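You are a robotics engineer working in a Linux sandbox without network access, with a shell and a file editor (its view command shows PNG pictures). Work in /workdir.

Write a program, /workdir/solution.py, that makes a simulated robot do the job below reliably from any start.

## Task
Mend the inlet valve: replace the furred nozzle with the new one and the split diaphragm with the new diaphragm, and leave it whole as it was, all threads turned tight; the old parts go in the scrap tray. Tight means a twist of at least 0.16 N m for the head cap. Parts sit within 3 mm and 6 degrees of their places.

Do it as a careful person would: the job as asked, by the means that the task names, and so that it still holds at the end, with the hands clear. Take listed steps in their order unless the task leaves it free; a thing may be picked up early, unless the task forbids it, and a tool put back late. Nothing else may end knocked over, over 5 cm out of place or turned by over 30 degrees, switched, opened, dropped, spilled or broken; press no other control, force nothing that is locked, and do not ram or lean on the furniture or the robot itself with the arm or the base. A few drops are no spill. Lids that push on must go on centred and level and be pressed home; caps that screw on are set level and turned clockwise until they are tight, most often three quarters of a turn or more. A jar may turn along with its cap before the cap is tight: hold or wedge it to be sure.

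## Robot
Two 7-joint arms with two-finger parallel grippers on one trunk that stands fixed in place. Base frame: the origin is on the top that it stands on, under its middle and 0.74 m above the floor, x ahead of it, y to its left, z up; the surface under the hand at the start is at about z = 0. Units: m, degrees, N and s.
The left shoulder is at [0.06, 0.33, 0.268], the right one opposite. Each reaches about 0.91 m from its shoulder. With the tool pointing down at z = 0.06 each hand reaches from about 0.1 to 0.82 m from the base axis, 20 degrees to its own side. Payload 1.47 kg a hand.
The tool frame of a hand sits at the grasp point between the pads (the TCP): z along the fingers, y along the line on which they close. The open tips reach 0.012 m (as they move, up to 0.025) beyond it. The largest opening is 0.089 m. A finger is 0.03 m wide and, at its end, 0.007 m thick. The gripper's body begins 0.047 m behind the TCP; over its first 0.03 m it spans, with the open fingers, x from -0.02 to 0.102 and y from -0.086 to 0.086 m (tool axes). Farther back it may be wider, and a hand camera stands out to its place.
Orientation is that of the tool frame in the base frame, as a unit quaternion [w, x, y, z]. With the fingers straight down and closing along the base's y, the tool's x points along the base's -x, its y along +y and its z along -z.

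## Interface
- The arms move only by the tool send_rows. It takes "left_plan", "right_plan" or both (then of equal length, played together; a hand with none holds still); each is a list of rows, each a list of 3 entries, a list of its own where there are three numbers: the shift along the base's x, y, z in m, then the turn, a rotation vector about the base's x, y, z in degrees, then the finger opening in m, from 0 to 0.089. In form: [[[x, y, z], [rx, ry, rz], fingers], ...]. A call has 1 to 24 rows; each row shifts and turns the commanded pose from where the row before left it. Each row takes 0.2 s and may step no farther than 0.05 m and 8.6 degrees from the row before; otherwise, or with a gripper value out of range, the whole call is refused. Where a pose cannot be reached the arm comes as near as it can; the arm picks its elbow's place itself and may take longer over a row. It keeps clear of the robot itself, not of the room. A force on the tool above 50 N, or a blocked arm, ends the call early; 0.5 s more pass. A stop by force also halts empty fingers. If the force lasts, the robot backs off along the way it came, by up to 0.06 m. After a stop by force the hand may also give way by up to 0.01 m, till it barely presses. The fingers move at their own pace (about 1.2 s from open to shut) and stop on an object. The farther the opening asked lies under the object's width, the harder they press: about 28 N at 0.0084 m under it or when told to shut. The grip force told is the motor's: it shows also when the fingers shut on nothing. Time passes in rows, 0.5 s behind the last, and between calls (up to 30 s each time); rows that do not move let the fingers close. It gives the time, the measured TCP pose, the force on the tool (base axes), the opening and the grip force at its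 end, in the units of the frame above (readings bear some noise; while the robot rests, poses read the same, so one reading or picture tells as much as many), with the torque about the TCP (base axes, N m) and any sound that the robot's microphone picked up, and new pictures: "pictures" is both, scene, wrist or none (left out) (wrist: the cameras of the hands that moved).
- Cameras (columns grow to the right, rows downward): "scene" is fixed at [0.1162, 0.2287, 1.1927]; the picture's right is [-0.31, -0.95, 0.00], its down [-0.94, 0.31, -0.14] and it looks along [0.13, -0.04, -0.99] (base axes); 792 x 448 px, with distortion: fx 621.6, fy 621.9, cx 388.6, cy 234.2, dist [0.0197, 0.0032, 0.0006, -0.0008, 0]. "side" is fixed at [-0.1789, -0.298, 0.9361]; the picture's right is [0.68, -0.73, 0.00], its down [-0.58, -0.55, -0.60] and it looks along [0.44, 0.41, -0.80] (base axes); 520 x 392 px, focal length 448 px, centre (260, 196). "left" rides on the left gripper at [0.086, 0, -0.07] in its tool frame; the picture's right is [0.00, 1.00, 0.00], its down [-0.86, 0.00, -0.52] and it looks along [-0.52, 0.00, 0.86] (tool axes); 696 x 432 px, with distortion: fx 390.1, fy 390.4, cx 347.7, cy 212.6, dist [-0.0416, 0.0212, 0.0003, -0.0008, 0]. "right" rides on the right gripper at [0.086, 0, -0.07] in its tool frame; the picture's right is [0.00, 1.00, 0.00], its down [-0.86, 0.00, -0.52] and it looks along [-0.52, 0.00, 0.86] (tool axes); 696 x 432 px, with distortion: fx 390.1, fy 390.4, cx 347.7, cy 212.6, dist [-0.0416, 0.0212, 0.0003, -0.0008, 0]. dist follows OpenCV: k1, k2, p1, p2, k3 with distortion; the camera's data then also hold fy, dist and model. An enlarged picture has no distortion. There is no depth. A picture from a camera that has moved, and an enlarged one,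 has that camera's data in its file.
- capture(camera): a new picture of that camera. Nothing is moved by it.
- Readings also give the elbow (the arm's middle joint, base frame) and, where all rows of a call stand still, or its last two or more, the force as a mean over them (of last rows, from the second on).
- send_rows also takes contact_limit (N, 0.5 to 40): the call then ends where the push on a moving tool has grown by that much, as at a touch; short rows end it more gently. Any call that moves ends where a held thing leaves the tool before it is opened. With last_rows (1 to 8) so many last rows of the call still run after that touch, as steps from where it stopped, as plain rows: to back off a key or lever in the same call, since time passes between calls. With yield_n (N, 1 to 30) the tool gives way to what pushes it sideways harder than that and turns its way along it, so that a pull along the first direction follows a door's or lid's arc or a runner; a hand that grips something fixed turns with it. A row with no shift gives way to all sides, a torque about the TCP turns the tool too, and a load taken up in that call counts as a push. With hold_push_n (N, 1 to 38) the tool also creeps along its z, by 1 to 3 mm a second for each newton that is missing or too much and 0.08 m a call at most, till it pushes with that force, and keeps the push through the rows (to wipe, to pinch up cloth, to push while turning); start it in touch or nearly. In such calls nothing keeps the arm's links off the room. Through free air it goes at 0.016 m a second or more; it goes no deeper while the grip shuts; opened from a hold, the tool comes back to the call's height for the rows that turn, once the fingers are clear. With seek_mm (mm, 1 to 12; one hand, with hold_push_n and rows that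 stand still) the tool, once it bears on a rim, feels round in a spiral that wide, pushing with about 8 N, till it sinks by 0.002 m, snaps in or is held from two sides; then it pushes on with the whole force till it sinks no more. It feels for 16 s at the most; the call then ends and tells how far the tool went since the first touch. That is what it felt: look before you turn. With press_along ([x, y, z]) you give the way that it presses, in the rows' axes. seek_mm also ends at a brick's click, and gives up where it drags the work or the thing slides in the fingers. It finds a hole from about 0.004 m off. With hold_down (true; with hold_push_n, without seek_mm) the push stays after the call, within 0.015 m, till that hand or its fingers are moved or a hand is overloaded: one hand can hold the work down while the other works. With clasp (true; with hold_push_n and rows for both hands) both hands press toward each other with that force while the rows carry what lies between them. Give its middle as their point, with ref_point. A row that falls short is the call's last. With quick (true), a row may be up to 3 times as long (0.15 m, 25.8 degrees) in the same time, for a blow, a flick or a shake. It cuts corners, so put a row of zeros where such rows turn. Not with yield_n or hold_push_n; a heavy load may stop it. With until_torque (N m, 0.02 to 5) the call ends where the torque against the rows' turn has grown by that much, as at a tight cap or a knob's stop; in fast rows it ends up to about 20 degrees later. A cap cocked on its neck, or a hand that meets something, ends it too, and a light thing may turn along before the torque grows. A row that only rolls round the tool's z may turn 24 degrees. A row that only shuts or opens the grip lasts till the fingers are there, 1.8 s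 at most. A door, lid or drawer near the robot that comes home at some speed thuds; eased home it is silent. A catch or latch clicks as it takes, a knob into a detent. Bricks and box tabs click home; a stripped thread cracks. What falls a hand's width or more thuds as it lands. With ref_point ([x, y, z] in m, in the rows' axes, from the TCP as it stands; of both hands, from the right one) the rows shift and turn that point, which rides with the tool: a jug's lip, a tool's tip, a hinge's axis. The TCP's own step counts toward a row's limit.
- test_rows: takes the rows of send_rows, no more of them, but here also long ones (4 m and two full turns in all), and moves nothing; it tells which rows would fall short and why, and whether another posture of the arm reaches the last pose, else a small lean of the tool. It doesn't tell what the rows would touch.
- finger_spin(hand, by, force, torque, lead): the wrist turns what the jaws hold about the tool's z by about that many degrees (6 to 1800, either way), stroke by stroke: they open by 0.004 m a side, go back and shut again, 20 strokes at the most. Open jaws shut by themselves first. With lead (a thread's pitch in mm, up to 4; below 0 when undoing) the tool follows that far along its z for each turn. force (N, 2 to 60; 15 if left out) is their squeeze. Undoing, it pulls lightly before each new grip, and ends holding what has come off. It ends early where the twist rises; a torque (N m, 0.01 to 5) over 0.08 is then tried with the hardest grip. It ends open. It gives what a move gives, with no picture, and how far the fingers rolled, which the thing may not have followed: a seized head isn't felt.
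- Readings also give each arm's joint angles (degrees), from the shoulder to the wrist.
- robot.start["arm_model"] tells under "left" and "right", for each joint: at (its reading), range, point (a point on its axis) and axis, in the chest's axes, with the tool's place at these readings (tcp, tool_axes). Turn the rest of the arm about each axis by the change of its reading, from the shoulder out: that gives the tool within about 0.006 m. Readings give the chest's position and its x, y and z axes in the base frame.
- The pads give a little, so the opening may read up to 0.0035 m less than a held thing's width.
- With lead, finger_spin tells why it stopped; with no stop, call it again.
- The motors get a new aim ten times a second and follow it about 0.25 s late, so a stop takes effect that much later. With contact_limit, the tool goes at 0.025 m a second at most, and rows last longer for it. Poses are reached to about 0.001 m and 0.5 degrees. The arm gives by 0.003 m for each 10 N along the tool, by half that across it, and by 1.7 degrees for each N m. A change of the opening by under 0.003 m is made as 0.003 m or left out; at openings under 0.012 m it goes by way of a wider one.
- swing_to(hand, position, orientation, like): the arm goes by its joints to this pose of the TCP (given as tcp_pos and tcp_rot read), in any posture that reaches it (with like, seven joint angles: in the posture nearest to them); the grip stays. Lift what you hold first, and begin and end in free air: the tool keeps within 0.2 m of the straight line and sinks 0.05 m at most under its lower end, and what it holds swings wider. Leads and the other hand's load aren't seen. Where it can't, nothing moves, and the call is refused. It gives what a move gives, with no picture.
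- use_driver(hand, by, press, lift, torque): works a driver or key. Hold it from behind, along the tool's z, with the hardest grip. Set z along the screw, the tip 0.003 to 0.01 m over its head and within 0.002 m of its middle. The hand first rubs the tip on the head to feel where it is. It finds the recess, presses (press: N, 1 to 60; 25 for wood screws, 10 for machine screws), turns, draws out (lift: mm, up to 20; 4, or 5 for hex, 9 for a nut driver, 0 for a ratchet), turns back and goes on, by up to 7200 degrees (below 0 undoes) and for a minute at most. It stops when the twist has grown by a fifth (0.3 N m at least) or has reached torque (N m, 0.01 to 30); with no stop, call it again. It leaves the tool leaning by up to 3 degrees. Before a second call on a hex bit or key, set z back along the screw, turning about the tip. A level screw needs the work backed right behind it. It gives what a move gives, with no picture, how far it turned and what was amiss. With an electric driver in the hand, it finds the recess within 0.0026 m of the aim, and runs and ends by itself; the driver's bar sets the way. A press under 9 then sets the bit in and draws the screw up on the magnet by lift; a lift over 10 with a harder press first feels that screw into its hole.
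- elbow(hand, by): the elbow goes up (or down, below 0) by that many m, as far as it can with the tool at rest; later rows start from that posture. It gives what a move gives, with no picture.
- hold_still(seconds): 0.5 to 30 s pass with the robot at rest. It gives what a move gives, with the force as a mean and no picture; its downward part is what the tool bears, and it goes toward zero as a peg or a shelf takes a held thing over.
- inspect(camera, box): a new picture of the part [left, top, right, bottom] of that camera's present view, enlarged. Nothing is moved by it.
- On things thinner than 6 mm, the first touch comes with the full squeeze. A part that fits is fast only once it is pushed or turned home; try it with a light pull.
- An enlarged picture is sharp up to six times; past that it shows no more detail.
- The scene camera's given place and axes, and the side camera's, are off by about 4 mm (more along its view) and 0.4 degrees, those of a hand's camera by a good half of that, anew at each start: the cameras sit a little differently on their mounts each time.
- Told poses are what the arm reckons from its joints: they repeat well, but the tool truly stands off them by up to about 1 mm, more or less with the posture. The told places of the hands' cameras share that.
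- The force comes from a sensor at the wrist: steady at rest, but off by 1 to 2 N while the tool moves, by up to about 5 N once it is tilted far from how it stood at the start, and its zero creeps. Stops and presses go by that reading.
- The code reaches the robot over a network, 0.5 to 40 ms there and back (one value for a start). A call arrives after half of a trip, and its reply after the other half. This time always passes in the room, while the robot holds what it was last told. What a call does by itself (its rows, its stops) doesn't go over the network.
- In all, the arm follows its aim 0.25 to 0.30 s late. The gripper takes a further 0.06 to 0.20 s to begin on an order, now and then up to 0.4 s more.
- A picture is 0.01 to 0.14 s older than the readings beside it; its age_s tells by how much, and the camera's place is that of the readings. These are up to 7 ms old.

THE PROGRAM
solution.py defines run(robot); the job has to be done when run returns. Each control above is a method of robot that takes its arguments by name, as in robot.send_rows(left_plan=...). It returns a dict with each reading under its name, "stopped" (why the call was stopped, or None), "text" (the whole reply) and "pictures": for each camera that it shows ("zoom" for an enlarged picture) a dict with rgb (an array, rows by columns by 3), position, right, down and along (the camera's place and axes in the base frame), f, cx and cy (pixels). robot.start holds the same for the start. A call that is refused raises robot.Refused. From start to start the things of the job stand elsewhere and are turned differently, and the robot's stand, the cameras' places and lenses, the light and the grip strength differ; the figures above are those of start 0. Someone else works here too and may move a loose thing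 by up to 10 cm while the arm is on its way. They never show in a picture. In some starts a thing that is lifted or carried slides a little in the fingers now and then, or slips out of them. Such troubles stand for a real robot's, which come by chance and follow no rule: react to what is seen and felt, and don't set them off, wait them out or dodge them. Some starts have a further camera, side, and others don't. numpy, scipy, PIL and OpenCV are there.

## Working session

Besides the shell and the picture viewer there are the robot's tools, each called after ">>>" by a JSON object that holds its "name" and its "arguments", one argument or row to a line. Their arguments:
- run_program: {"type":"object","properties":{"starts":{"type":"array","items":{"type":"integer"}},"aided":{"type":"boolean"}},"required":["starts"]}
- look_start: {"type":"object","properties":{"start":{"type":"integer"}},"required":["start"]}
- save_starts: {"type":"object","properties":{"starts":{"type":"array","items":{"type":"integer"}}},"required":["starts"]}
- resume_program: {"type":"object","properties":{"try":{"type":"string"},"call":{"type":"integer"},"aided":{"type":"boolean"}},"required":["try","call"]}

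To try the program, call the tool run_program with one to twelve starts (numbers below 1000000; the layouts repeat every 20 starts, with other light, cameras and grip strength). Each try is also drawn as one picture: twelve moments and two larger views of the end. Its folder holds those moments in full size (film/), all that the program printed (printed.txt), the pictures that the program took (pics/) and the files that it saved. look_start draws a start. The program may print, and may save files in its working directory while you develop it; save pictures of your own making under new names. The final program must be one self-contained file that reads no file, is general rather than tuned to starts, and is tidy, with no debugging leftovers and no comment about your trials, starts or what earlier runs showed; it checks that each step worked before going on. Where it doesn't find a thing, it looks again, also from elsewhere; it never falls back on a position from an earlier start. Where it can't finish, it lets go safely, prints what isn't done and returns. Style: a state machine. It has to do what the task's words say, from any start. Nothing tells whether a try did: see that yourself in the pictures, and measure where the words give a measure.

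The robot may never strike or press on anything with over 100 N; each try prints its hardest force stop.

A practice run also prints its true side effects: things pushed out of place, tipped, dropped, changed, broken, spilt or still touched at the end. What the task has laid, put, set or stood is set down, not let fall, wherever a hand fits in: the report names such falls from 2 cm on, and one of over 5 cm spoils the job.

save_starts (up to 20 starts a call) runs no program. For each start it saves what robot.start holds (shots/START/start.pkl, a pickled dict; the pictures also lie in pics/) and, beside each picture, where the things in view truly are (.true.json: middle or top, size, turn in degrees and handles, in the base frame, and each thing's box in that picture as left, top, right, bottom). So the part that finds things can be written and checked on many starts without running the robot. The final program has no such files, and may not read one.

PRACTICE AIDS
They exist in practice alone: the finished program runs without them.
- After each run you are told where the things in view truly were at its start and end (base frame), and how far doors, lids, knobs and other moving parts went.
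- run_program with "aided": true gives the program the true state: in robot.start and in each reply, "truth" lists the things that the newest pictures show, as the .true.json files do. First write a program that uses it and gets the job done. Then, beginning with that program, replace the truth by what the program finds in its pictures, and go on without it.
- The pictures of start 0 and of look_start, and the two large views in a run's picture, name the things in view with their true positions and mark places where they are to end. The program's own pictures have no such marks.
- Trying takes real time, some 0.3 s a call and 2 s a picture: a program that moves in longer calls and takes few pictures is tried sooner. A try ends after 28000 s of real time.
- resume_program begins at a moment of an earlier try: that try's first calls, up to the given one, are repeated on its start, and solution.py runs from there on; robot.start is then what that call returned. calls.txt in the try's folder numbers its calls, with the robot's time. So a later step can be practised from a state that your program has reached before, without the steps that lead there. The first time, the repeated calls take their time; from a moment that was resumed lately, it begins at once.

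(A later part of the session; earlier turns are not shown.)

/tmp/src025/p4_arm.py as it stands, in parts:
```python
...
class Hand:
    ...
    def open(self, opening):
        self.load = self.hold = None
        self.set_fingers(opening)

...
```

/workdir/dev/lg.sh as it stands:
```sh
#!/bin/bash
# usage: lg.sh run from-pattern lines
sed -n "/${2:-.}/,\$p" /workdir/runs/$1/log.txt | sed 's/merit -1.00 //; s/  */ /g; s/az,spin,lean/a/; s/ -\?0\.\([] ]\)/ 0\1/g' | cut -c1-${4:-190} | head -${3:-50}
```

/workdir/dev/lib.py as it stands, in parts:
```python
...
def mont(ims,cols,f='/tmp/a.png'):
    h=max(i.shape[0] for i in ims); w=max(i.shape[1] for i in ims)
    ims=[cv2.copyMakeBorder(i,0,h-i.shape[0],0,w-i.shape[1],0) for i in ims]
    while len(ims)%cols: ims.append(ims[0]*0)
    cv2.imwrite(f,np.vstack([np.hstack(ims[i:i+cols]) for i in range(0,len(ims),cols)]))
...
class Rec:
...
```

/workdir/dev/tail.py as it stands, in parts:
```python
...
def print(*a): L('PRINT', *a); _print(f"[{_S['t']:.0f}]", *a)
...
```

>>> {"name": "run_program", "arguments": {
  "starts": [69,72,75,76,80,81,82,83,86,87,88,89],
  "aided": true
}}

```text
start 69: the program ran to its end; ended at 2776 s after 1286 calls; force stops 0; side effects: none; picture: runs/025_start69/film.png
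truly, at the start (base frame, m): new nozzle middle [0.105, -0.006, 0.014], turned 78.0 degrees; new diaphragm middle [0.143, -0.162, 0.007], turned 126.0 degrees; float arm middle [0.23, -0.123, 0.147], turned -90.0 degrees; pivot pin middle [0.227, -0.085, 0.177], turned -90.0 degrees; head cap middle [0.23, -0.025, 0.141], turned -90.0 degrees; scrap tray top [0.316, -0.355, 0.004], turned -100.0 degrees; scrap tray middle [0.316, -0.355, 0.015], turned -100.0 degrees
truly, at the end (base frame, m): new diaphragm middle [0.231, -0.024, 0.148], turned 100.0 degrees; float arm middle [0.417, -0.305, 0.031], turned -67.0 degrees; pivot pin middle [0.326, 0.119, 0.007], turned 15.0 degrees; head cap middle [0.23, -0.025, 0.142], turned -77.0 degrees; furred nozzle middle [0.32, -0.393, 0.018], turned -165.0 degrees; split diaphragm middle [0.332, -0.322, 0.011], turned -71.0 degrees; scrap tray top [0.316, -0.355, 0.004], turned -100.0 degrees
[178] Could not put the float arm aside: the float arm slipped out of the fingers.
[377] Could not find the float arm: the float arm is nowhere to be seen.
[588] Could not find the float arm: the float arm is nowhere to be seen.
[794] Could not find the float arm: the float arm is nowhere to be seen.
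[1130] Could not put the split diaphragm in the scrap tray: the split diaphragm slipped out of the fingers.
[1339] Could not fit the new diaphragm: the new diaphragm slipped out of the fingers.
[1386] Could not fit the new diaphragm: the new diaphragm does not sit right.
[1720] Could not fit the float arm: no grip suits the float arm as it is.
[1727] Could not put the float arm aside: the float arm is not where it was.
[1916] Could not find the float arm: the float arm is nowhere to be seen.
[2132] Could not find the float arm: the float arm is nowhere to be seen.
[2330] Could not find the float arm: the float arm is nowhere to be seen.
[2552] Could not find the float arm: the float arm is nowhere to be seen.
[2754] Could not find the float arm: the float arm is nowhere to be seen.
[2776] Not done: fit the float arm; fit the pivot pin.

start 72: the program ran to its end; ended at 443 s after 257 calls; force stops 0; side effects: none; picture: runs/025_start72/film.png
truly, at the start (base frame, m): new nozzle middle [0.39, 0.156, 0.014], turned -56.0 degrees; new diaphragm middle [0.325, 0.262, 0.007], turned 57.0 degrees; float arm middle [0.33, -0.123, 0.147], turned -90.0 degrees; pivot pin middle [0.327, -0.085, 0.177], turned -90.0 degrees; head cap middle [0.33, -0.025, 0.141], turned -90.0 degrees; scrap tray top [0.245, -0.323, 0.004], turned -64.0 degrees; leaflet middle [0.604, 0.179, 0.133], turned -74.0 degrees; spares block middle [0.305, 0.164, 0.009], turned -81.0 degrees; scrap tray middle [0.245, -0.323, 0.015], turned -64.0 degrees
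truly, at the end (base frame, m): new nozzle middle [0.39, 0.156, 0.014], turned -56.0 degrees; seat ring middle [0.549, -0.342, 0.011], turned -136.0 degrees; new diaphragm middle [0.325, 0.262, 0.007], turned 57.0 degrees; float arm middle [0.405, -0.177, 0.037], turned -85.0 degrees; pivot pin middle [0.476, -0.048, 0.007], turned -150.0 degrees; head cap middle [0.538, -0.176, 0.029], turned -16.0 degrees; furred nozzle middle [0.33, -0.025, 0.127], turned -90.0 degrees; split diaphragm middle [0.271, -0.351, 0.011], turned -136.0 degrees; scrap tray top [0.245, -0.323, 0.004], turned -64.0 degrees; scrap tray middle [0.245, -0.323, 0.015], turned -64.0 degrees
[178] Could not put the float arm aside: the float arm slipped out of the fingers.
[426] Could not put the seat ring aside: the seat ring slipped out of the fingers.
 lambda r, b, p, pt: L('examined', p.name, r, f'#{_S["k0"]}..', ' '.join(f"{angle(x.pose[:3, 2], Z):.0f}:{x.merit:.2f}" for x in _S.pop('M', [])), f"[{len(_fits) - _S['k0']} fits, best {max([x['merit'] for x in _fits[_S['k0']:]], default=0):.2f}]", _err(p, p.pose)), lambda b, p, pt: (L('examine', p.name, pt * 1000), _S.__setitem__('k0', len(_fits))))
                                                                                                                                                                                                                          ~^^^^^^^^^
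KeyError: 'merit'

start 75: the program ran to its end; ended at 673 s after 376 calls; force stops 0; side effects: none; picture: runs/025_start75/film.png
truly, at the start (base frame, m): new nozzle middle [0.379, 0.112, 0.014], turned 91.0 degrees; new diaphragm middle [0.393, 0.244, 0.007], turned -108.0 degrees; float arm middle [0.33, -0.073, 0.147], turned -90.0 degrees; pivot pin middle [0.327, -0.035, 0.177], turned -90.0 degrees; head cap middle [0.33, 0.025, 0.141], turned -90.0 degrees; scrap tray top [0.318, -0.342, 0.004], turned -77.0 degrees; scrap tray middle [0.318, -0.342, 0.015], turned -77.0 degrees
truly, at the end (base frame, m): new nozzle middle [0.33, 0.025, 0.127], turned 100.0 degrees; seat ring middle [0.491, -0.128, 0.02], turned 177.0 degrees; new diaphragm middle [0.393, 0.244, 0.007], turned -108.0 degrees; float arm middle [0.496, -0.134, 0.037], turned -74.0 degrees; pivot pin middle [0.392, 0.407, 0.006], turned -75.0 degrees; head cap middle [0.421, -0.335, 0.026], turned 88.0 degrees; furred nozzle middle [0.315, -0.305, 0.018], turned -150.0 degrees; split diaphragm middle [0.332, -0.375, 0.011], turned -167.0 degrees; scrap tray top [0.31, -0.342, 0.004], turned -78.0 degrees; spares block middle [0.189, 0.075, 0.009], turned -127.0 degrees
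[342] Could not put the head cap aside: the head cap slipped out of the fingers.
[480] Could not fit the new nozzle: the new nozzle slipped out of the fingers.
[508] Could not fit the new nozzle: no grip suits the new nozzle as it is.
[561] Could not fit the new nozzle: no grip suits the new nozzle as it is.
[647] Could not fit the seat ring: the seat ring slipped out of the fingers.
 lambda r, b, p, pt: L('examined', p.name, r, f'#{_S["k0"]}..', ' '.join(f"{angle(x.pose[:3, 2], Z):.0f}:{x.merit:.2f}" for x in _S.pop('M', [])), f"[{len(_fits) - _S['k0']} fits, best {max([x['merit'] for x in _fits[_S['k0']:]], default=0):.2f}]", _err(p, p.pose)), lambda b, p, pt: (L('examine', p.name, pt * 1000), _S.__setitem__('k0', len(_fits))))
                                                                                                                                                                                                                          ~^^^^^^^^^
KeyError: 'merit'

start 76: the program ran to its end; ended at 408 s after 242 calls; force stops 0; side effects: none; picture: runs/025_start76/film.png
truly, at the start (base frame, m): new nozzle middle [0.262, 0.3, 0.014], turned -91.0 degrees; new diaphragm middle [0.341, 0.244, 0.007], turned -128.0 degrees; float arm middle [0.28, -0.073, 0.147], turned -90.0 degrees; pivot pin middle [0.277, -0.035, 0.177], turned -90.0 degrees; head cap middle [0.28, 0.025, 0.141], turned -90.0 degrees; scrap tray top [0.217, -0.304, 0.004], turned -117.0 degrees; leaflet middle [0.542, 0.215, 0.133], turned -110.0 degrees; scrap tray middle [0.217, -0.304, 0.015], turned -117.0 degrees; spares block middle [0.233, 0.2, 0.009], turned -63.0 degrees
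truly, at the end (base frame, m): new nozzle middle [0.262, 0.3, 0.014], turned -91.0 degrees; seat ring middle [0.509, -0.123, 0.02], turned 49.0 degrees; new diaphragm middle [0.341, 0.244, 0.007], turned -128.0 degrees; float arm middle [0.475, -0.196, 0.037], turned -135.0 degrees; pivot pin middle [0.41, -0.193, 0.007], turned -71.0 degrees; head cap middle [0.369, -0.385, 0.029], turned -165.0 degrees; furred nozzle middle [0.28, 0.025, 0.127], turned -90.0 degrees; split diaphragm middle [0.245, -0.276, 0.011], turned -135.0 degrees; scrap tray top [0.218, -0.304, 0.004], turned -117.0 degrees; leaflet middle [0.542, 0.215, 0.133], turned -110.0 degrees; spares block middle [0.233, 0.2, 0.009], turned -63.0 degrees; scrap tray middle [0.218, -0.304, 0.015], turned -117.0 degrees
[398] Could not put the seat ring aside: the seat ring slipped out of the fingers.
 lambda r, b, p, pt: L('examined', p.name, r, f'#{_S["k0"]}..', ' '.join(f"{angle(x.pose[:3, 2], Z):.0f}:{x.merit:.2f}" for x in _S.pop('M', [])), f"[{len(_fits) - _S['k0']} fits, best {max([x['merit'] for x in _fits[_S['k0']:]], default=0):.2f}]", _err(p, p.pose)), lambda b, p, pt: (L('examine', p.name, pt * 1000), _S.__setitem__('k0', len(_fits))))
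                                                                                                                                                                                                                          ~^^^^^^^^^
KeyError: 'merit'

start 80: the program ran to its end; ended at 972 s after 464 calls; force stops 0; side effects: none; picture: runs/025_start80/film.png
truly, at the start (base frame, m): new nozzle middle [0.488, 0.216, 0.014], turned -126.0 degrees; new diaphragm middle [0.261, 0.242, 0.007], turned 151.0 degrees; float arm middle [0.33, 0.077, 0.147], turned -90.0 degrees; pivot pin middle [0.327, 0.115, 0.177], turned -90.0 degrees; head cap middle [0.33, 0.175, 0.141], turned -90.0 degrees; scrap tray top [0.253, -0.18, 0.004], turned -87.0 degrees; leaflet middle [0.519, 0.473, 0.133], turned -89.0 degrees; spares block middle [0.267, 0.379, 0.009], turned -100.0 degrees; scrap tray middle [0.253, -0.18, 0.015], turned -87.0 degrees
truly, at the end (base frame, m): new nozzle middle [0.33, 0.175, 0.127], turned -95.0 degrees; seat ring middle [0.33, 0.175, 0.133], turned -90.0 degrees; new diaphragm middle [0.325, 0.206, 0.017], turned -67.0 degrees; float arm middle [0.368, -0.045, 0.027], turned -127.0 degrees; pivot pin middle [0.472, 0.097, 0.007], turned -165.0 degrees; head cap middle [0.306, 0.56, 0.029], turned 6.0 degrees; furred nozzle middle [0.262, -0.215, 0.018], turned -1.0 degrees; split diaphragm middle [0.254, -0.145, 0.011], turned -56.0 degrees; scrap tray top [0.244, -0.181, 0.004], turned -83.0 degrees; leaflet middle [0.519, 0.473, 0.133], turned -89.0 degrees
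[185] Could not put the float arm aside: the float arm slipped out of the fingers.
[609] Could not fit the new diaphragm: the new diaphragm slipped out of the fingers.
[640] Could not fit the new diaphragm: no grip suits the new diaphragm as it is.
[640] Could not put the new diaphragm aside: no grip suits the new diaphragm as it is.
[697] Could not fit the new diaphragm: no grip suits the new diaphragm as it is.
[697] Could not put the new diaphragm aside: no grip suits the new diaphragm as it is.
[697] Could not shove the new diaphragm into the open: no hand gets at the new diaphragm.
[738] Could not fit the new diaphragm: no grip suits the new diaphragm as it is.
[738] Could not put the new diaphragm aside: no grip suits the new diaphragm as it is.
[738] Could not shove the new diaphragm into the open: no hand gets at the new diaphragm.
[789] Could not fit the new diaphragm: no grip suits the new diaphragm as it is.
[789] Could not put the new diaphragm aside: no grip suits the new diaphragm as it is.
[789] Could not shove the new diaphragm into the open: no hand gets at the new diaphragm.
[832] Could not fit the new diaphragm: no grip suits the new diaphragm as it is.
[832] Could not put the new diaphragm aside: no grip suits the new diaphragm as it is.
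[832] Could not shove the new diaphragm into the open: no hand gets at the new diaphragm.
[876] Could not fit the new diaphragm: no grip suits the new diaphragm as it is.
[876] Could not put the new diaphragm aside: no grip suits the new diaphragm as it is.
[876] Could not shove the new diaphragm into the open: no hand gets at the new diaphragm.
[912] Could not fit the new diaphragm: no grip suits the new diaphragm as it is.
[912] Could not put the new diaphragm aside: no grip suits the new diaphragm as it is.
[912] Could not shove the new diaphragm into the open: no hand gets at the new diaphragm.
[972] Not done: fit the new diaphragm; fit the head cap; fit the float arm; fit the pivot pin; tighten the head cap.

start 81: the program ran to its end; ended at 570 s after 354 calls; force stops 0; side effects: none; picture: runs/025_start81/film.png
truly, at the start (base frame, m): new nozzle middle [0.383, 0.048, 0.014], turned 74.0 degrees; new diaphragm middle [0.263, 0.045, 0.007], turned -54.0 degrees; float arm middle [0.28, -0.123, 0.147], turned -90.0 degrees; pivot pin middle [0.277, -0.085, 0.177], turned -90.0 degrees; head cap middle [0.28, -0.025, 0.141], turned -90.0 degrees; scrap tray top [0.197, -0.349, 0.004], turned -108.0 degrees; leaflet middle [0.531, 0.16, 0.133], turned -90.0 degrees; spares block middle [0.317, 0.182, 0.009], turned -116.0 degrees
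truly, at the end (base frame, m): new nozzle middle [0.279, -0.025, 0.127], turned 90.0 degrees; seat ring middle [0.342, -0.055, 0.015], turned -134.0 degrees; new diaphragm middle [0.263, 0.045, 0.007], turned -54.0 degrees; float arm middle [0.454, -0.28, 0.037], turned -135.0 degrees; pivot pin middle [0.434, -0.155, 0.007], turned -60.0 degrees; head cap middle [0.581, -0.321, 0.029], turned -60.0 degrees; split diaphragm middle [0.219, -0.318, 0.011], turned 144.0 degrees; scrap tray top [0.197, -0.349, 0.004], turned -108.0 degrees; leaflet middle [0.531, 0.16, 0.133], turned -90.0 degrees; spares block middle [0.317, 0.182, 0.009], turned -116.0 degrees
[355] Could not put the split diaphragm in the scrap tray: the split diaphragm slipped out of the fingers.
[460] Could not put the furred nozzle in the scrap tray: the furred nozzle slipped out of the fingers.
[560] Could not fit the seat ring: the seat ring slipped out of the fingers.
 lambda r, b, p, pt: L('examined', p.name, r, f'#{_S["k0"]}..', ' '.join(f"{angle(x.pose[:3, 2], Z):.0f}:{x.merit:.2f}" for x in _S.pop('M', [])), f"[{len(_fits) - _S['k0']} fits, best {max([x['merit'] for x in _fits[_S['k0']:]], default=0):.2f}]", _err(p, p.pose)), lambda b, p, pt: (L('examine', p.name, pt * 1000), _S.__setitem__('k0', len(_fits))))
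                                                                                                                                                                                                                          ~^^^^^^^^^
KeyError: 'merit'

start 82: the program ran to its end; ended at 2709 s after 1284 calls; force stops 0; side effects: none; picture: runs/025_start82/film.png
truly, at the start (base frame, m): new nozzle middle [0.34, 0.242, 0.014], turned 163.0 degrees; new diaphragm middle [0.337, 0.122, 0.011], turned 99.0 degrees; float arm middle [0.28, 0.027, 0.147], turned -90.0 degrees; pivot pin middle [0.277, 0.065, 0.177], turned -90.0 degrees; head cap middle [0.28, 0.125, 0.141], turned -90.0 degrees; scrap tray top [0.247, -0.257, 0.004], turned -81.0 degrees; leaflet middle [0.576, 0.427, 0.133], turned -84.0 degrees; spares block middle [0.172, 0.263, 0.009], turned -117.0 degrees; scrap tray middle [0.247, -0.257, 0.015], turned -81.0 degrees
truly, at the end (base frame, m): new nozzle middle [0.28, 0.125, 0.127], turned -145.0 degrees; new diaphragm middle [0.28, 0.126, 0.148], turned 160.0 degrees; float arm middle [0.28, 0.066, 0.147], turned -92.0 degrees; pivot pin middle [0.537, 0.117, 0.007], turned 63.0 degrees; head cap middle [0.28, 0.125, 0.142], turned -77.0 degrees; furred nozzle middle [0.265, -0.291, 0.018], turned -15.0 degrees; split diaphragm middle [0.255, -0.22, 0.011], turned 135.0 degrees; scrap tray top [0.247, -0.257, 0.004], turned -81.0 degrees
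[137] Could not put the pivot pin aside: the pivot pin slipped out of the fingers.
[523] Could not fit the new nozzle: the new nozzle slipped out of the fingers.
[533] Could not fit the new nozzle: no grip suits the new nozzle as it is.
[582] Could not fit the new nozzle: no grip suits the new nozzle as it is.
[699] Could not fit the new diaphragm: the new diaphragm slipped out of the fingers.
[728] Could not fit the new diaphragm: no grip suits the new diaphragm as it is.
[780] Could not fit the new diaphragm: no grip suits the new diaphragm as it is.
[800] Could not put the new diaphragm aside: the new diaphragm slipped out of the fingers.
[1110] Could not fit the float arm: the float arm slipped out of the fingers.
[1301] Could not find the float arm: the float arm is nowhere to be seen.
[1491] Could not find the float arm: the float arm is nowhere to be seen.
[1697] Could not find the float arm: the float arm is nowhere to be seen.
[1903] Could not find the float arm: the float arm is nowhere to be seen.
[2089] Could not find the float arm: the float arm is nowhere to be seen.
[2288] Could not find the float arm: the float arm is nowhere to be seen.
[2494] Could not find the float arm: the float arm is nowhere to be seen.
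[2686] Could not find the float arm: the float arm is nowhere to be seen.
[2710] Not done: fit the float arm; fit the pivot pin.

start 83: the program ran to its end; ended at 1230 s after 693 calls; force stops 0; side effects: none; picture: runs/025_start83/film.png
truly, at the start (base frame, m): new nozzle middle [0.432, -0.035, 0.014], turned -51.0 degrees; new diaphragm middle [0.254, -0.015, 0.007], turned -65.0 degrees; float arm middle [0.33, -0.023, 0.147], turned -90.0 degrees; pivot pin middle [0.327, 0.015, 0.177], turned -90.0 degrees; head cap middle [0.33, 0.075, 0.141], turned -90.0 degrees; scrap tray top [0.397, -0.235, 0.004], turned -55.0 degrees; scrap tray middle [0.397, -0.235, 0.015], turned -55.0 degrees
truly, at the end (base frame, m): new nozzle middle [0.33, 0.076, 0.127], turned -36.0 degrees; new diaphragm middle [0.329, 0.075, 0.148], turned -110.0 degrees; float arm middle [0.33, -0.023, 0.147], turned -90.0 degrees; pivot pin middle [0.327, 0.015, 0.177], turned -81.0 degrees; head cap middle [0.33, 0.075, 0.142], turned 44.0 degrees; furred nozzle middle [0.421, -0.267, 0.012], turned -44.0 degrees; split diaphragm middle [0.386, -0.198, 0.011], turned -118.0 degrees; scrap tray top [0.397, -0.234, 0.004], turned -55.0 degrees
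[140] Could not put the pivot pin aside: the pivot pin slipped out of the fingers.
[182] Could not put the float arm aside: the float arm slipped out of the fingers.
[376] Could not put the head cap aside: the head cap slipped out of the fingers.
[400] Could not put the head cap aside: the head cap does not come free.
[542] Could not put the furred nozzle in the scrap tray: the furred nozzle slipped out of the fingers.
[1114] Could not fit the pivot pin: no clear path for the right hand.
[1124] Could not fit the pivot pin: no clear path for the left hand.
[1230] The valve is mended.

start 86: the program ran to its end; ended at 589 s after 345 calls; force stops 0; side effects: none; picture: runs/025_start86/film.png
truly, at the start (base frame, m): new nozzle middle [0.193, 0.054, 0.014], turned 110.0 degrees; new diaphragm middle [0.267, 0.128, 0.007], turned 75.0 degrees; float arm middle [0.33, 0.077, 0.147], turned -90.0 degrees; pivot pin middle [0.327, 0.115, 0.177], turned -90.0 degrees; head cap middle [0.33, 0.175, 0.141], turned -90.0 degrees; scrap tray top [0.45, -0.175, 0.004], turned -98.0 degrees; scrap tray middle [0.45, -0.175, 0.015], turned -98.0 degrees; spares block middle [0.194, 0.339, 0.009], turned -69.0 degrees
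truly, at the end (base frame, m): new nozzle middle [0.329, 0.175, 0.127], turned 125.0 degrees; seat ring middle [0.05, 0.733, 0.011], turned 96.0 degrees; new diaphragm middle [0.267, 0.128, 0.007], turned 75.0 degrees; float arm middle [0.306, 0.477, 0.037], turned 120.0 degrees; pivot pin middle [0.471, 0.137, 0.006], turned -150.0 degrees; head cap middle [0.519, 0.015, 0.029], turned 14.0 degrees; furred nozzle middle [0.446, -0.21, 0.012], turned 105.0 degrees; split diaphragm middle [0.443, -0.138, 0.011], turned -105.0 degrees; scrap tray top [0.45, -0.175, 0.004], turned -98.0 degrees; leaflet middle [0.521, 0.479, 0.133], turned -74.0 degrees; spares block middle [0.194, 0.339, 0.009], turned -69.0 degrees
[447] Could not put the furred nozzle in the scrap tray: the furred nozzle slipped out of the fingers.
[577] Could not fit the seat ring: the seat ring slipped out of the fingers.
 lambda r, b, p, pt: L('examined', p.name, r, f'#{_S["k0"]}..', ' '.join(f"{angle(x.pose[:3, 2], Z):.0f}:{x.merit:.2f}" for x in _S.pop('M', [])), f"[{len(_fits) - _S['k0']} fits, best {max([x['merit'] for x in _fits[_S['k0']:]], default=0):.2f}]", _err(p, p.pose)), lambda b, p, pt: (L('examine', p.name, pt * 1000), _S.__setitem__('k0', len(_fits))))
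                                                                                                                                                                                                                          ~^^^^^^^^^
KeyError: 'merit'

start 87: the program ran to its end; ended at 1166 s after 657 calls; force stops 0; side effects: iv nozzle old was dropped, not set down; picture: runs/025_start87/film.png
truly, at the start (base frame, m): new nozzle middle [0.51, 0.005, 0.014], turned 95.0 degrees; new diaphragm middle [0.212, 0.272, 0.015], turned -88.0 degrees; float arm middle [0.33, -0.023, 0.147], turned -90.0 degrees; pivot pin middle [0.327, 0.015, 0.177], turned -90.0 degrees; head cap middle [0.33, 0.075, 0.141], turned -90.0 degrees; scrap tray top [0.234, -0.29, 0.004], turned -81.0 degrees; spares block middle [0.263, 0.275, 0.009], turned -115.0 degrees; leaflet middle [0.59, 0.327, 0.133], turned -79.0 degrees; scrap tray middle [0.234, -0.29, 0.015], turned -81.0 degrees
truly, at the end (base frame, m): new nozzle middle [0.33, 0.076, 0.127], turned 125.0 degrees; new diaphragm middle [0.331, 0.076, 0.148], turned 29.0 degrees; float arm middle [0.33, -0.023, 0.147], turned -90.0 degrees; pivot pin middle [0.327, 0.015, 0.177], turned -91.0 degrees; head cap middle [0.33, 0.075, 0.142], turned -19.0 degrees; furred nozzle middle [0.217, -0.328, 0.012], turned 101.0 degrees; split diaphragm middle [0.239, -0.252, 0.011], turned -31.0 degrees; scrap tray top [0.234, -0.29, 0.004], turned -81.0 degrees
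[173] Could not put the float arm aside: the float arm slipped out of the fingers.
[476] Could not put the furred nozzle in the scrap tray: the furred nozzle slipped out of the fingers.
[594] Could not fit the new diaphragm: no grip suits the new diaphragm as it is.
[716] Could not fit the head cap: the head cap is not where it was.
[780] Could not fit the head cap: the head cap slipped out of the fingers.
[1088] Could not fit the pivot pin: the pivot pin slipped out of the fingers.
[1166] The valve is mended.

start 88: the program ran to its end; ended at 1203 s after 683 calls; force stops 0; side effects: none; picture: runs/025_start88/film.png
truly, at the start (base frame, m): new nozzle middle [0.165, 0.222, 0.014], turned 88.0 degrees; new diaphragm middle [0.081, 0.193, 0.007], turned -164.0 degrees; float arm middle [0.18, -0.123, 0.147], turned -90.0 degrees; pivot pin middle [0.177, -0.085, 0.177], turned -90.0 degrees; head cap middle [0.18, -0.025, 0.141], turned -90.0 degrees; scrap tray top [0.201, -0.351, 0.004], turned -82.0 degrees; leaflet middle [0.422, 0.221, 0.133], turned -70.0 degrees; scrap tray middle [0.201, -0.351, 0.015], turned -82.0 degrees; spares block middle [0.183, 0.129, 0.009], turned -115.0 degrees
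truly, at the end (base frame, m): new nozzle middle [0.181, -0.025, 0.127], turned 148.0 degrees; new diaphragm middle [0.181, -0.025, 0.148], turned -149.0 degrees; float arm middle [0.18, -0.123, 0.147], turned -90.0 degrees; pivot pin middle [0.177, -0.085, 0.177], turned 91.0 degrees; head cap middle [0.18, -0.025, 0.142], turned -83.0 degrees; furred nozzle middle [0.209, -0.313, 0.012], turned -91.0 degrees; split diaphragm middle [0.218, -0.384, 0.011], turned -165.0 degrees; scrap tray top [0.201, -0.351, 0.004], turned -82.0 degrees
[150] Could not put the pivot pin aside: the pivot pin slipped out of the fingers.
[447] Could not put the furred nozzle in the scrap tray: the furred nozzle slipped out of the fingers.
[458] Could not put the furred nozzle in the scrap tray: no grip suits the furred nozzle as it is.
[458] Could not put the furred nozzle aside: no grip suits the furred nozzle as it is.
[458] Could not shove the furred nozzle into the open: no hand gets at the furred nozzle.
[521] Could not put the pivot pin aside: no grip suits the pivot pin as it is.
[521] Could not shove the pivot pin into the open: no hand gets at the pivot pin.
[543] Could not put the furred nozzle aside: no grip suits the furred nozzle as it is.
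[614] Could not put the float arm aside: something is in the way of the float arm.
[621] Could not put the float arm aside: something is in the way of the float arm.
[1059] Could not fit the pivot pin: no grip suits the pivot pin as it is.
[1059] Could not put the pivot pin aside: no grip suits the pivot pin as it is.
[1100] Could not fit the pivot pin: no grip suits the pivot pin as it is.
[1100] Could not put the pivot pin aside: no grip suits the pivot pin as it is.
[1203] The valve is mended.

start 89: the program ran to its end; ended at 833 s after 506 calls; force stops 0; side effects: none; picture: runs/025_start89/film.png
truly, at the start (base frame, m): new nozzle middle [0.105, -0.006, 0.014], turned 78.0 degrees; new diaphragm middle [0.143, -0.162, 0.007], turned 126.0 degrees; float arm middle [0.23, -0.123, 0.147], turned -90.0 degrees; pivot pin middle [0.227, -0.085, 0.177], turned -90.0 degrees; head cap middle [0.23, -0.025, 0.141], turned -90.0 degrees; scrap tray top [0.316, -0.355, 0.004], turned -100.0 degrees
truly, at the end (base frame, m): new nozzle middle [0.23, -0.024, 0.127], turned 93.0 degrees; new diaphragm middle [0.23, -0.024, 0.148], turned 97.0 degrees; float arm middle [0.23, -0.123, 0.147], turned -90.0 degrees; pivot pin middle [0.227, -0.085, 0.177], turned -92.0 degrees; head cap middle [0.23, -0.025, 0.142], turned -78.0 degrees; furred nozzle middle [0.321, -0.392, 0.018], turned -165.0 degrees; split diaphragm middle [0.334, -0.322, 0.011], turned -151.0 degrees; scrap tray top [0.316, -0.355, 0.004], turned -100.0 degrees
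[833] The valve is mended.
```

```bash
cd /workdir; sed -i "s/max(\[x\['merit'\] for x in/max([x.get('merit', 0) for x in/" dev/tail.py; dev/lg.sh 025_start69 "DROP float" 22 200; echo; grep -n "examined float" runs/025_start69/log.txt | grep -v "False #[0-9]*..  \[" | sed 's/  */ /g' | cut -c1-260 | head -24; echo; dev/lg.sh 025_start82 "DROP float" 12 260
```

```text
 174.8 c80 56s DROP float arm at [ 496.3 -385.5 196.1] row 18/23
 175.7 c81 56s SOUND heard thud, thud
 178.3 c83 56s last fit #54 sup 0.91 share 0.61 moved [-0.2 0 0. 0 0. 0 ]
 178.3 c83 56s PRINT Could not put the float arm aside: the float arm slipped out of the fingers.
 178.3 c83 56s == FIND float arm
 183.2 c87 56s examine float arm [ 439.6 -351.3 26.5]
 190.5 c95 79s examined float arm False #55.. 9:0.06 2:0.12 97:0.10 96:0.05 89:0.04 94:0.07 8:0.06 9:0.08 94:0.03 104:0.02 96:0.13 93:0.14 [48 fits, best 0.34] err [ 78.3 -80.8 115.2] tilt 0/139 yaw -
 190.5 c95 79s examine float arm [ 496.3 -384.8 26.5]
 223.1 c103 102s examined float arm False #103.. 83:0.14 81:0.07 99:0.13 100:0.04 6:0.07 2:0.08 5:0.14 7:0.10 90:0.10 88:0.08 91:0.10 103:0.10 [48 fits, best 0.27] err [ 78.3 -80.8 115.2] tilt 0/139 y
 262.9 c116 103s calibrate left #151 sup 0.89 share 0.88 moved [ 0 0. 0 0.1 0 -0. ] [ 5.4 -18.1]
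 284.0 c130 104s calibrate right #152 sup 0.82 share 0.99 moved [ 0.3 0 -0.2 -0.1 0 0. ] [ 5.9 -20.9]
 284.0 c130 104s examine float arm [ 207.9 -224.6 26.5]
 294.7 c138 121s examined float arm False #153.. [36 fits, best 0.00] err [ 78.3 -80.8 115.2] tilt 0/139 yaw -90.3|22/-67.0
 294.7 c138 121s examine float arm [ 251.9 -224.5 26.5]
 320.4 c146 139s examined float arm False #189.. [36 fits, best 0.00] err [ 78.3 -80.8 115.2] tilt 0/139 yaw -90.3|22/-67.0
 320.4 c146 139s examine float arm [ 207.7 -169.6 26.5]
 350.3 c155 157s examined float arm False #225.. 90:0.07 85:0.04 90:0.14 97:0.14 0:0.06 0:0.05 96:0.12 87:0.08 90:0.10 88:0.04 0:0.11 12:0.10 [54 fits, best 0.22] err [ 78.3 -80.8 115.2] tilt 0/139 ya
 350.3 c155 157s examine float arm [ 251.7 -169.5 26.5]
 377.0 c163 175s examined float arm False #279.. 5:0.06 4:0.15 92:0.06 79:0.09 87:0.15 98:0.09 6:0.07 4:0.11 96:0.08 90:0.05 105:0.02 87:0.25 [49 fits, best 0.28] err [ 78.3 -80.8 115.2] tilt 0/139 ya
 377.0 c163 175s last fit #327 sup 0.23 share 0.61 merit 0.00 moved [-10.4 -27.6 0 0. 0 -2.5]
 377.0 c163 175s PRINT Could not find the float arm: the float arm is nowhere to be seen.
 377.0 c163 175s == FIND float arm

33: 190.5 c95 79s examined float arm False #55.. 9:0.06 2:0.12 97:0.10 96:0.05 89:0.04 94:0.07 8:0.06 9:0.08 94:0.03 104:0.02 96:0.13 93:0.14 [48 fits, best 0.34] err [ 78.3 -80.8 115.2] tilt 0/139 yaw -90.3|22/-67.0
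35: 223.1 c103 102s examined float arm False #103.. 83:0.14 81:0.07 99:0.13 100:0.04 6:0.07 2:0.08 5:0.14 7:0.10 90:0.10 88:0.08 91:0.10 103:0.10 [48 fits, best 0.27] err [ 78.3 -80.8 115.2] tilt 0/139 yaw -90.3|22/-67.0
43: 350.3 c155 157s examined float arm False #225.. 90:0.07 85:0.04 90:0.14 97:0.14 0:0.06 0:0.05 96:0.12 87:0.08 90:0.10 88:0.04 0:0.11 12:0.10 [54 fits, best 0.22] err [ 78.3 -80.8 115.2] tilt 0/139 yaw -90.3|22/-67.0
45: 377.0 c163 175s examined float arm False #279.. 5:0.06 4:0.15 92:0.06 79:0.09 87:0.15 98:0.09 6:0.07 4:0.11 96:0.08 90:0.05 105:0.02 87:0.25 [49 fits, best 0.28] err [ 78.3 -80.8 115.2] tilt 0/139 yaw -90.3|22/-67.0
50: 404.2 c175 198s examined float arm False #328.. 9:0.05 0:0.10 99:0.08 97:0.02 87:0.02 94:0.08 10:0.09 10:0.07 96:0.03 93:0.03 96:0.09 91:0.09 [49 fits, best 0.35] err [ 78.3 -80.8 115.2] tilt 0/139 yaw -90.3|22/-67.0
52: 435.9 c183 222s examined float arm False #377.. 96:0.11 86:0.09 99:0.10 100:0.11 7:0.05 1:0.08 92:0.09 92:0.01 89:0.06 91:0.13 7:0.05 6:0.02 [48 fits, best 0.25] err [ 78.3 -80.8 115.2] tilt 0/139 yaw -90.3|22/-67.0
58: 532.0 c226 261s examined float arm False #463.. 4:0.09 2:0.13 92:0.02 87:0.09 97:0.12 100:0.13 90:0.05 94:0.10 91:0.20 86:0.13 0:0.04 6:0.16 [49 fits, best 0.23] err [ 78.3 -80.8 115.2] tilt 0/139 yaw -90.3|22/-67.0
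67: 616.7 c254 319s examined float arm False #584.. 6:0.08 4:0.20 105:0.08 95:0.10 84:0.11 94:0.19 3:0.10 2:0.10 96:0.02 86:0.07 96:0.06 109:0.34 [48 fits, best 0.41] err [ 78.3 -80.8 115.2] tilt 0/139 yaw -90.3|22/-67.0
69: 649.2 c262 342s examined float arm False #632.. 95:0.10 87:0.19 85:0.02 89:0.15 7:0.07 2:0.13 4:0.05 6:0.07 88:0.05 84:0.02 92:0.08 104:0.18 [48 fits, best 0.30] err [ 78.3 -80.8 115.2] tilt 0/139 yaw -90.3|22/-67.0
73: 719.9 c297 360s examined float arm False #682.. 8:0.06 1:0.12 87:0.05 96:0.02 88:0.07 88:0.22 3:0.06 2:0.15 97:0.04 85:0.06 98:0.03 89:0.13 [48 fits, best 0.25] err [ 78.3 -80.8 115.2] tilt 0/139 yaw -90.3|22/-67.0
75: 744.4 c305 376s examined float arm False #730.. 7:0.07 2:0.11 120:0.05 83:0.10 96:0.11 97:0.10 5:0.06 7:0.05 97:0.06 89:0.05 90:0.10 79:0.19 [49 fits, best 0.21] err [ 78.3 -80.8 115.2] tilt 0/139 yaw -90.3|22/-67.0
84: 821.9 c333 431s examined float arm False #851.. 102:0.10 86:0.02 80:0.16 94:0.22 6:0.07 5:0.22 9:0.09 4:0.13 92:0.02 78:0.08 95:0.03 92:0.23 [48 fits, best 0.39] err [ 78.3 -80.8 115.2] tilt 0/139 yaw -90.3|22/-67.0
86: 852.6 c341 454s examined float arm False #899.. 95:0.08 88:0.10 81:0.01 88:0.18 8:0.05 2:0.13 4:0.02 7:0.04 94:0.06 91:0.02 93:0.04 91:0.18 [48 fits, best 0.25] err [ 78.3 -80.8 115.2] tilt 0/139 yaw -90.3|22/-67.0
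90: 921.0 c376 477s examined float arm True #949.. 96:0.03 90:0.10 90:0.07 90:0.15 0:0.09 0:0.06 0:0.03 0:0.05 90:0.05 90:0.06 90:0.09 90:0.37 [59 fits, best 0.37] err [ 6.3 0.6 14. ] tilt 90/139 yaw -74.1|-164/-67.0
243:1740.2 c898 582s examined float arm False #1099.. 7:0.06 2:0.08 96:0.11 87:0.02 88:0.02 95:0.12 6:0.11 5:0.07 95:0.03 95:0.07 95:0.10 99:0.23 [48 fits, best 0.35] err [ 7.3 1.6 14. ] tilt 90/139 yaw -74.1|-164/-67.0
245:1772.0 c906 604s examined float arm False #1147.. 4:0.07 1:0.05 92:0.11 111:0.05 94:0.06 88:0.09 9:0.09 2:0.05 87:0.12 88:0.02 99:0.13 100:0.17 [48 fits, best 0.34] err [ 7.3 1.6 14. ] tilt 90/139 yaw -74.1|-164/-67.0
253:1889.5 c958 655s examined float arm False #1269.. 0:0.15 2:0.04 96:0.06 87:0.06 90:0.13 90:0.06 90:0.07 90:0.05 90:0.12 97:0.16 0:0.05 0:0.09 [55 fits, best 0.25] err [ 7.3 1.6 14. ] tilt 90/139 yaw -74.1|-164/-67.0
255:1915.9 c966 674s examined float arm False #1324.. 7:0.11 1:0.08 104:0.12 85:0.09 96:0.17 101:0.08 0:0.18 5:0.20 88:0.10 90:0.10 101:0.06 90:0.30 [51 fits, best 0.30] err [ 7.3 1.6 14. ] tilt 90/139 yaw -74.1|-164/-67.0
260:1944.5 c978 697s examined float arm False #1375.. 9:0.07 2:0.05 95:0.10 86:0.09 89:0.03 95:0.11 6:0.08 5:0.09 94:0.11 91:0.06 95:0.11 92:0.20 [48 fits, best 0.38] err [ 7.3 1.6 14. ] tilt 90/139 yaw -74.1|-164/-67.0
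262:1975.5 c986 719s examined float arm False #1423.. 7:0.11 6:0.06 93:0.10 115:0.06 92:0.11 88:0.09 8:0.11 8:0.04 88:0.07 86:0.02 88:0.07 100:0.20 [48 fits, best 0.32] err [ 7.3 1.6 14. ] tilt 90/139 yaw -74.1|-164/-67.0
266:2043.2 c1021 745s examined float arm False #1473.. 9:0.08 1:0.06 98:0.08 90:0.05 96:0.02 95:0.10 9:0.10 9:0.09 94:0.08 86:0.06 96:0.06 106:0.25 [49 fits, best 0.35] err [ 7.3 1.6 14. ] tilt 90/139 yaw -74.1|-164/-67.0
270:2102.4 c1038 780s examined float arm False #1558.. 2:0.05 1:0.15 92:0.03 87:0.09 81:0.03 99:0.08 5:0.09 4:0.12 104:0.02 82:0.02 107:0.05 89:0.28 [48 fits, best 0.33] err [ 7.3 1.6 14. ] tilt 90/139 yaw -74.1|-164/-67.0
277:2159.2 c1058 817s examined float arm False #1642.. 7:0.05 2:0.08 96:0.12 87:0.03 96:0.01 95:0.15 9:0.07 9:0.08 96:0.03 93:0.04 95:0.06 105:0.22 [48 fits, best 0.35] err [ 7.3 1.6 14. ] tilt 90/139 yaw -74.1|-164/-67.0
279:2188.4 c1066 836s examined float arm False #1690.. 6:0.09 2:0.09 97:0.12 113:0.07 86:0.08 84:0.07 8:0.09 10:0.01 85:0.09 100:0.02 89:0.14 100:0.19 [48 fits, best 0.36] err [ 7.3 1.6 14. ] tilt 90/139 yaw -74.1|-164/-67.0

1105.3 c647 202s DROP float arm at [300.1 56.2 250.5] row 12/16
1106.8 c648 202s SOUND heard thud
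1109.5 c650 202s last fit #214 sup 0.98 share 0.69 merit 0.93 moved [-0.1 0 0. 0 0. 0 ]
1109.5 c650 202s PRINT Could not fit the float arm: the float arm slipped out of the fingers.
1109.5 c650 202s == FIND float arm
1115.7 c654 203s examine float arm [250.8 52.9 26.5]
1133.8 c665 220s examined float arm False #215.. [36 fits, best 0.07] err [-29.2 -13.1 103.2] tilt 0/0 yaw -90.0|107/-92.0
1166.8 c678 221s calibrate left #251 sup 0.88 share 0.88 moved [-0. 0 0. 0 0.1 0 ] [ 7.3 -18.5]
1186.7 c692 223s calibrate right #252 sup 0.90 share 0.87 moved [ 0.1 0 -0.1 -0.1 0 0. ] [ 7.2 -17.9]
1186.7 c692 223s examine float arm [ 228.4 -104.8 26.5]
1205.0 c702 241s examined float arm False #253.. 91:0.00 99:0.02 95:0.02 84:0.04 1:0.01 17:0.03 87:0.01 94:0.03 89:0.02 83:0.08 3:0.01 7:0.05 [48 fits, best 0.19] err [-29.2 -13.1 103.2] tilt 0/0 yaw -90.0|107/-92.0
1205.0 c702 241s examine float arm [227.3 96.2 26.5]
```

```bash
cd /workdir; cat > dev/t45.py <<'E'
exec(open('/workdir/dev/lib.py').read())
ims=[]
R=Rec('025_start69')
for k in (55,103):
    ims+=[cv2.resize(v.rgb[:,:,::-1],None,fx=.6,fy=.6) for v in R[k]['views']]
R=Rec('025_start82')
ims+=[cv2.resize(v.rgb[:,:,::-1],None,fx=.6,fy=.6) for v in R[215]['views']]
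ims+=[cv2.resize(v.rgb[:,:,::-1],None,fx=.6,fy=.6) for v in R[len(R.f)-1]['views']]
mont(ims,4)
E
python3 dev/t45.py; ls runs/025_start80/film | tail -3
```

```text
09_628s.png
10_812s.png
11_972s.png
```

View /tmp/a.png

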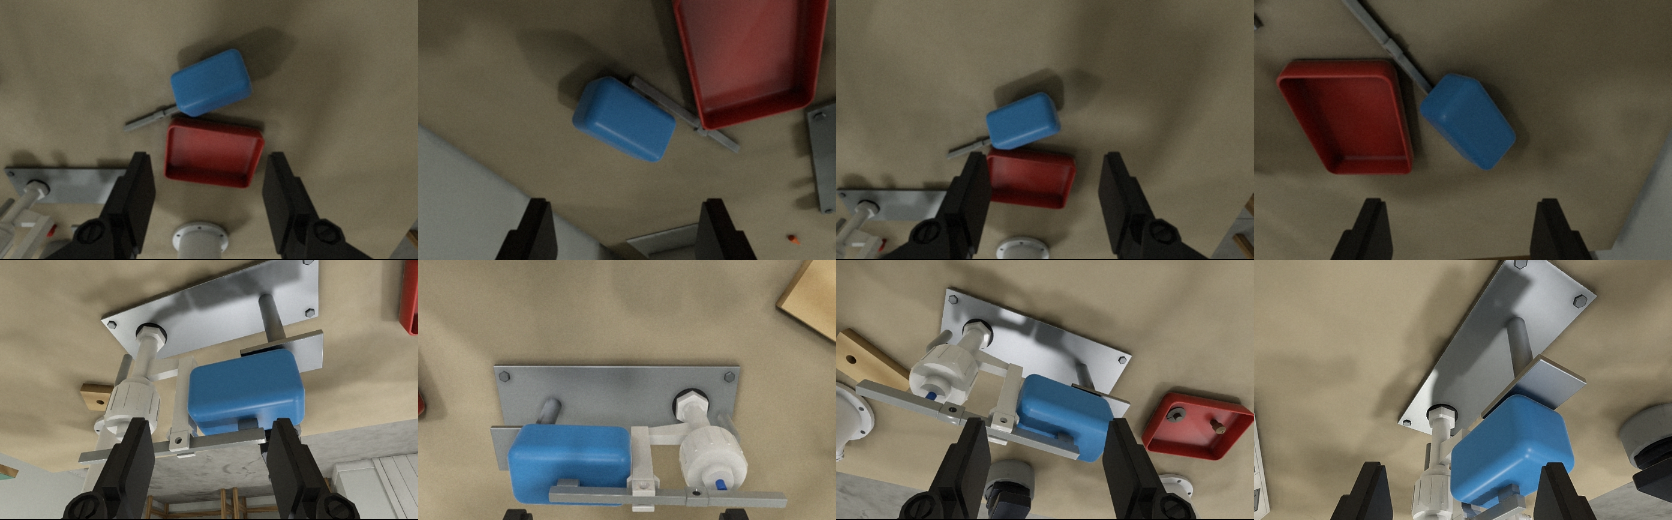

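```bash
cd /workdir; dev/lg.sh 025_start80 "DROP new diaph" 32 220; cat > dev/t45.py <<'E'
exec(open('/workdir/dev/lib.py').read())
ims=[]
R=Rec('025_start80')
k=max((k for k,f in enumerate(R.f) if f.get('name')=='new diaphragm' and len(f['views'])==2),key=lambda k:(R.f[k]['n']>300,R.f[k]['merit']))
print(k); r=R[k]
mont([v.rgb[:,:,::-1] for v in r['views']],2)
E
python3 dev/t45.py
```

```text
 604.9 c324 109s DROP new diaphragm at [260.1 242.3 189.5] row 6/16
 605.9 c325 109s SOUND heard thud
 608.6 c327 109s last fit #102 sup 0.89 share 1.00 merit 0.89 moved [0. 0.4 0 0. 0 0. ]
 608.6 c327 109s PRINT Could not fit the new diaphragm: the new diaphragm slipped out of the fingers.
 608.6 c327 109s == FIND new diaphragm
 612.1 c331 109s seated new diaphragm False #103 sup 0.51 merit 0.05 host 0.85/0.72 off [ 1.1 -0.5] [ 1.1 -1. ] err [ 10.9 -34.4 130.5] tilt 0/134 yaw -0.3|0/-48.0
 612.1 c331 109s examine new diaphragm [277.4 229.5 189.7]
 619.2 c339 113s examined new diaphragm False #105.. [24 fits, best 0.08] err [-42.6 21.5 172.7] tilt 1/134 yaw -150.0|-166/-48.0
 627.6 c343 113s examine new diaphragm [332.2 210.4 6.5]
 640.3 c352 120s examined new diaphragm True #129.. 135:0.69 135:0.69 135:0.68 91:0.36 135:0.54 135:0.54 19:0.27 153:0.43 [13 fits, best 0.77] err [-0.9 -0.8 -2.2] tilt 135/134 yaw 49.7|-130/-48.0
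 640.3 c352 120s == FIT new diaphragm
 640.3 c352 122s choose new diaphragm None
 640.3 c352 122s last fit #141 sup 0.54 share 1.00 merit 0.43 moved [ 2.4 1.1 -3. 17.6 19.9 0 ]
 640.3 c352 122s PRINT Could not fit the new diaphragm: no grip suits the new diaphragm as it is.
 640.3 c352 122s == PUT_ASIDE new diaphragm
 640.3 c352 123s choose new diaphragm None
 640.3 c352 125s choose new diaphragm None
 640.3 c352 127s choose new diaphragm None
 640.3 c352 127s last fit #141 sup 0.54 share 1.00 merit 0.43 moved [ 2.4 1.1 -3. 17.6 19.9 0 ]
 640.3 c352 127s PRINT Could not put the new diaphragm aside: no grip suits the new diaphragm as it is.
 640.3 c352 127s == SHOVE new diaphragm
 640.3 c352 131s shove None inf
 640.3 c352 136s shove ('left p=[325.9 226.8 35.3] a=[-21. -84. -60. -7.]', array([-14.8, 83.7]), 39) -3.0
 670.0 c356 136s feel False left [-0.5 0.3 0.1] F [-1. 0.6 -0.2] left p=[325.4 227.1 35.4] a=[-21. -84. -60. -7.]
 672.7 c358 136s feel True left [ 23. -85.2 0.5] F [ 0.2 -0.6 0.6] left p=[334.1 225.3 35.8] a=[-21. -84. -59. -7.]
 675.6 c360 136s == FIND new diaphragm
 684.5 c365 136s examine new diaphragm [332.3 202.1 6.5]
 697.4 c374 151s examined new diaphragm True #142.. 25:0.10 28:0.09 12:0.03 22:0.03 36:0.03 14:0.03 163:0.04 133:0.05 137:0.04 131:0.08 129:0.05 135:0.82 135:0.82 135:0.82 [41 fits, best 0.82] err [-0.6 -0.4 -2.2] tilt 1
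 697.4 c374 151s == FIT new diaphragm
 697.4 c374 153s choose new diaphragm None
 697.4 c374 153s last fit #182 sup 0.82 share 0.96 merit 0.82 moved [0.1 0 1.5 0 0. 0.1]
 697.4 c374 153s PRINT Could not fit the new diaphragm: no grip suits the new diaphragm as it is.
427
```

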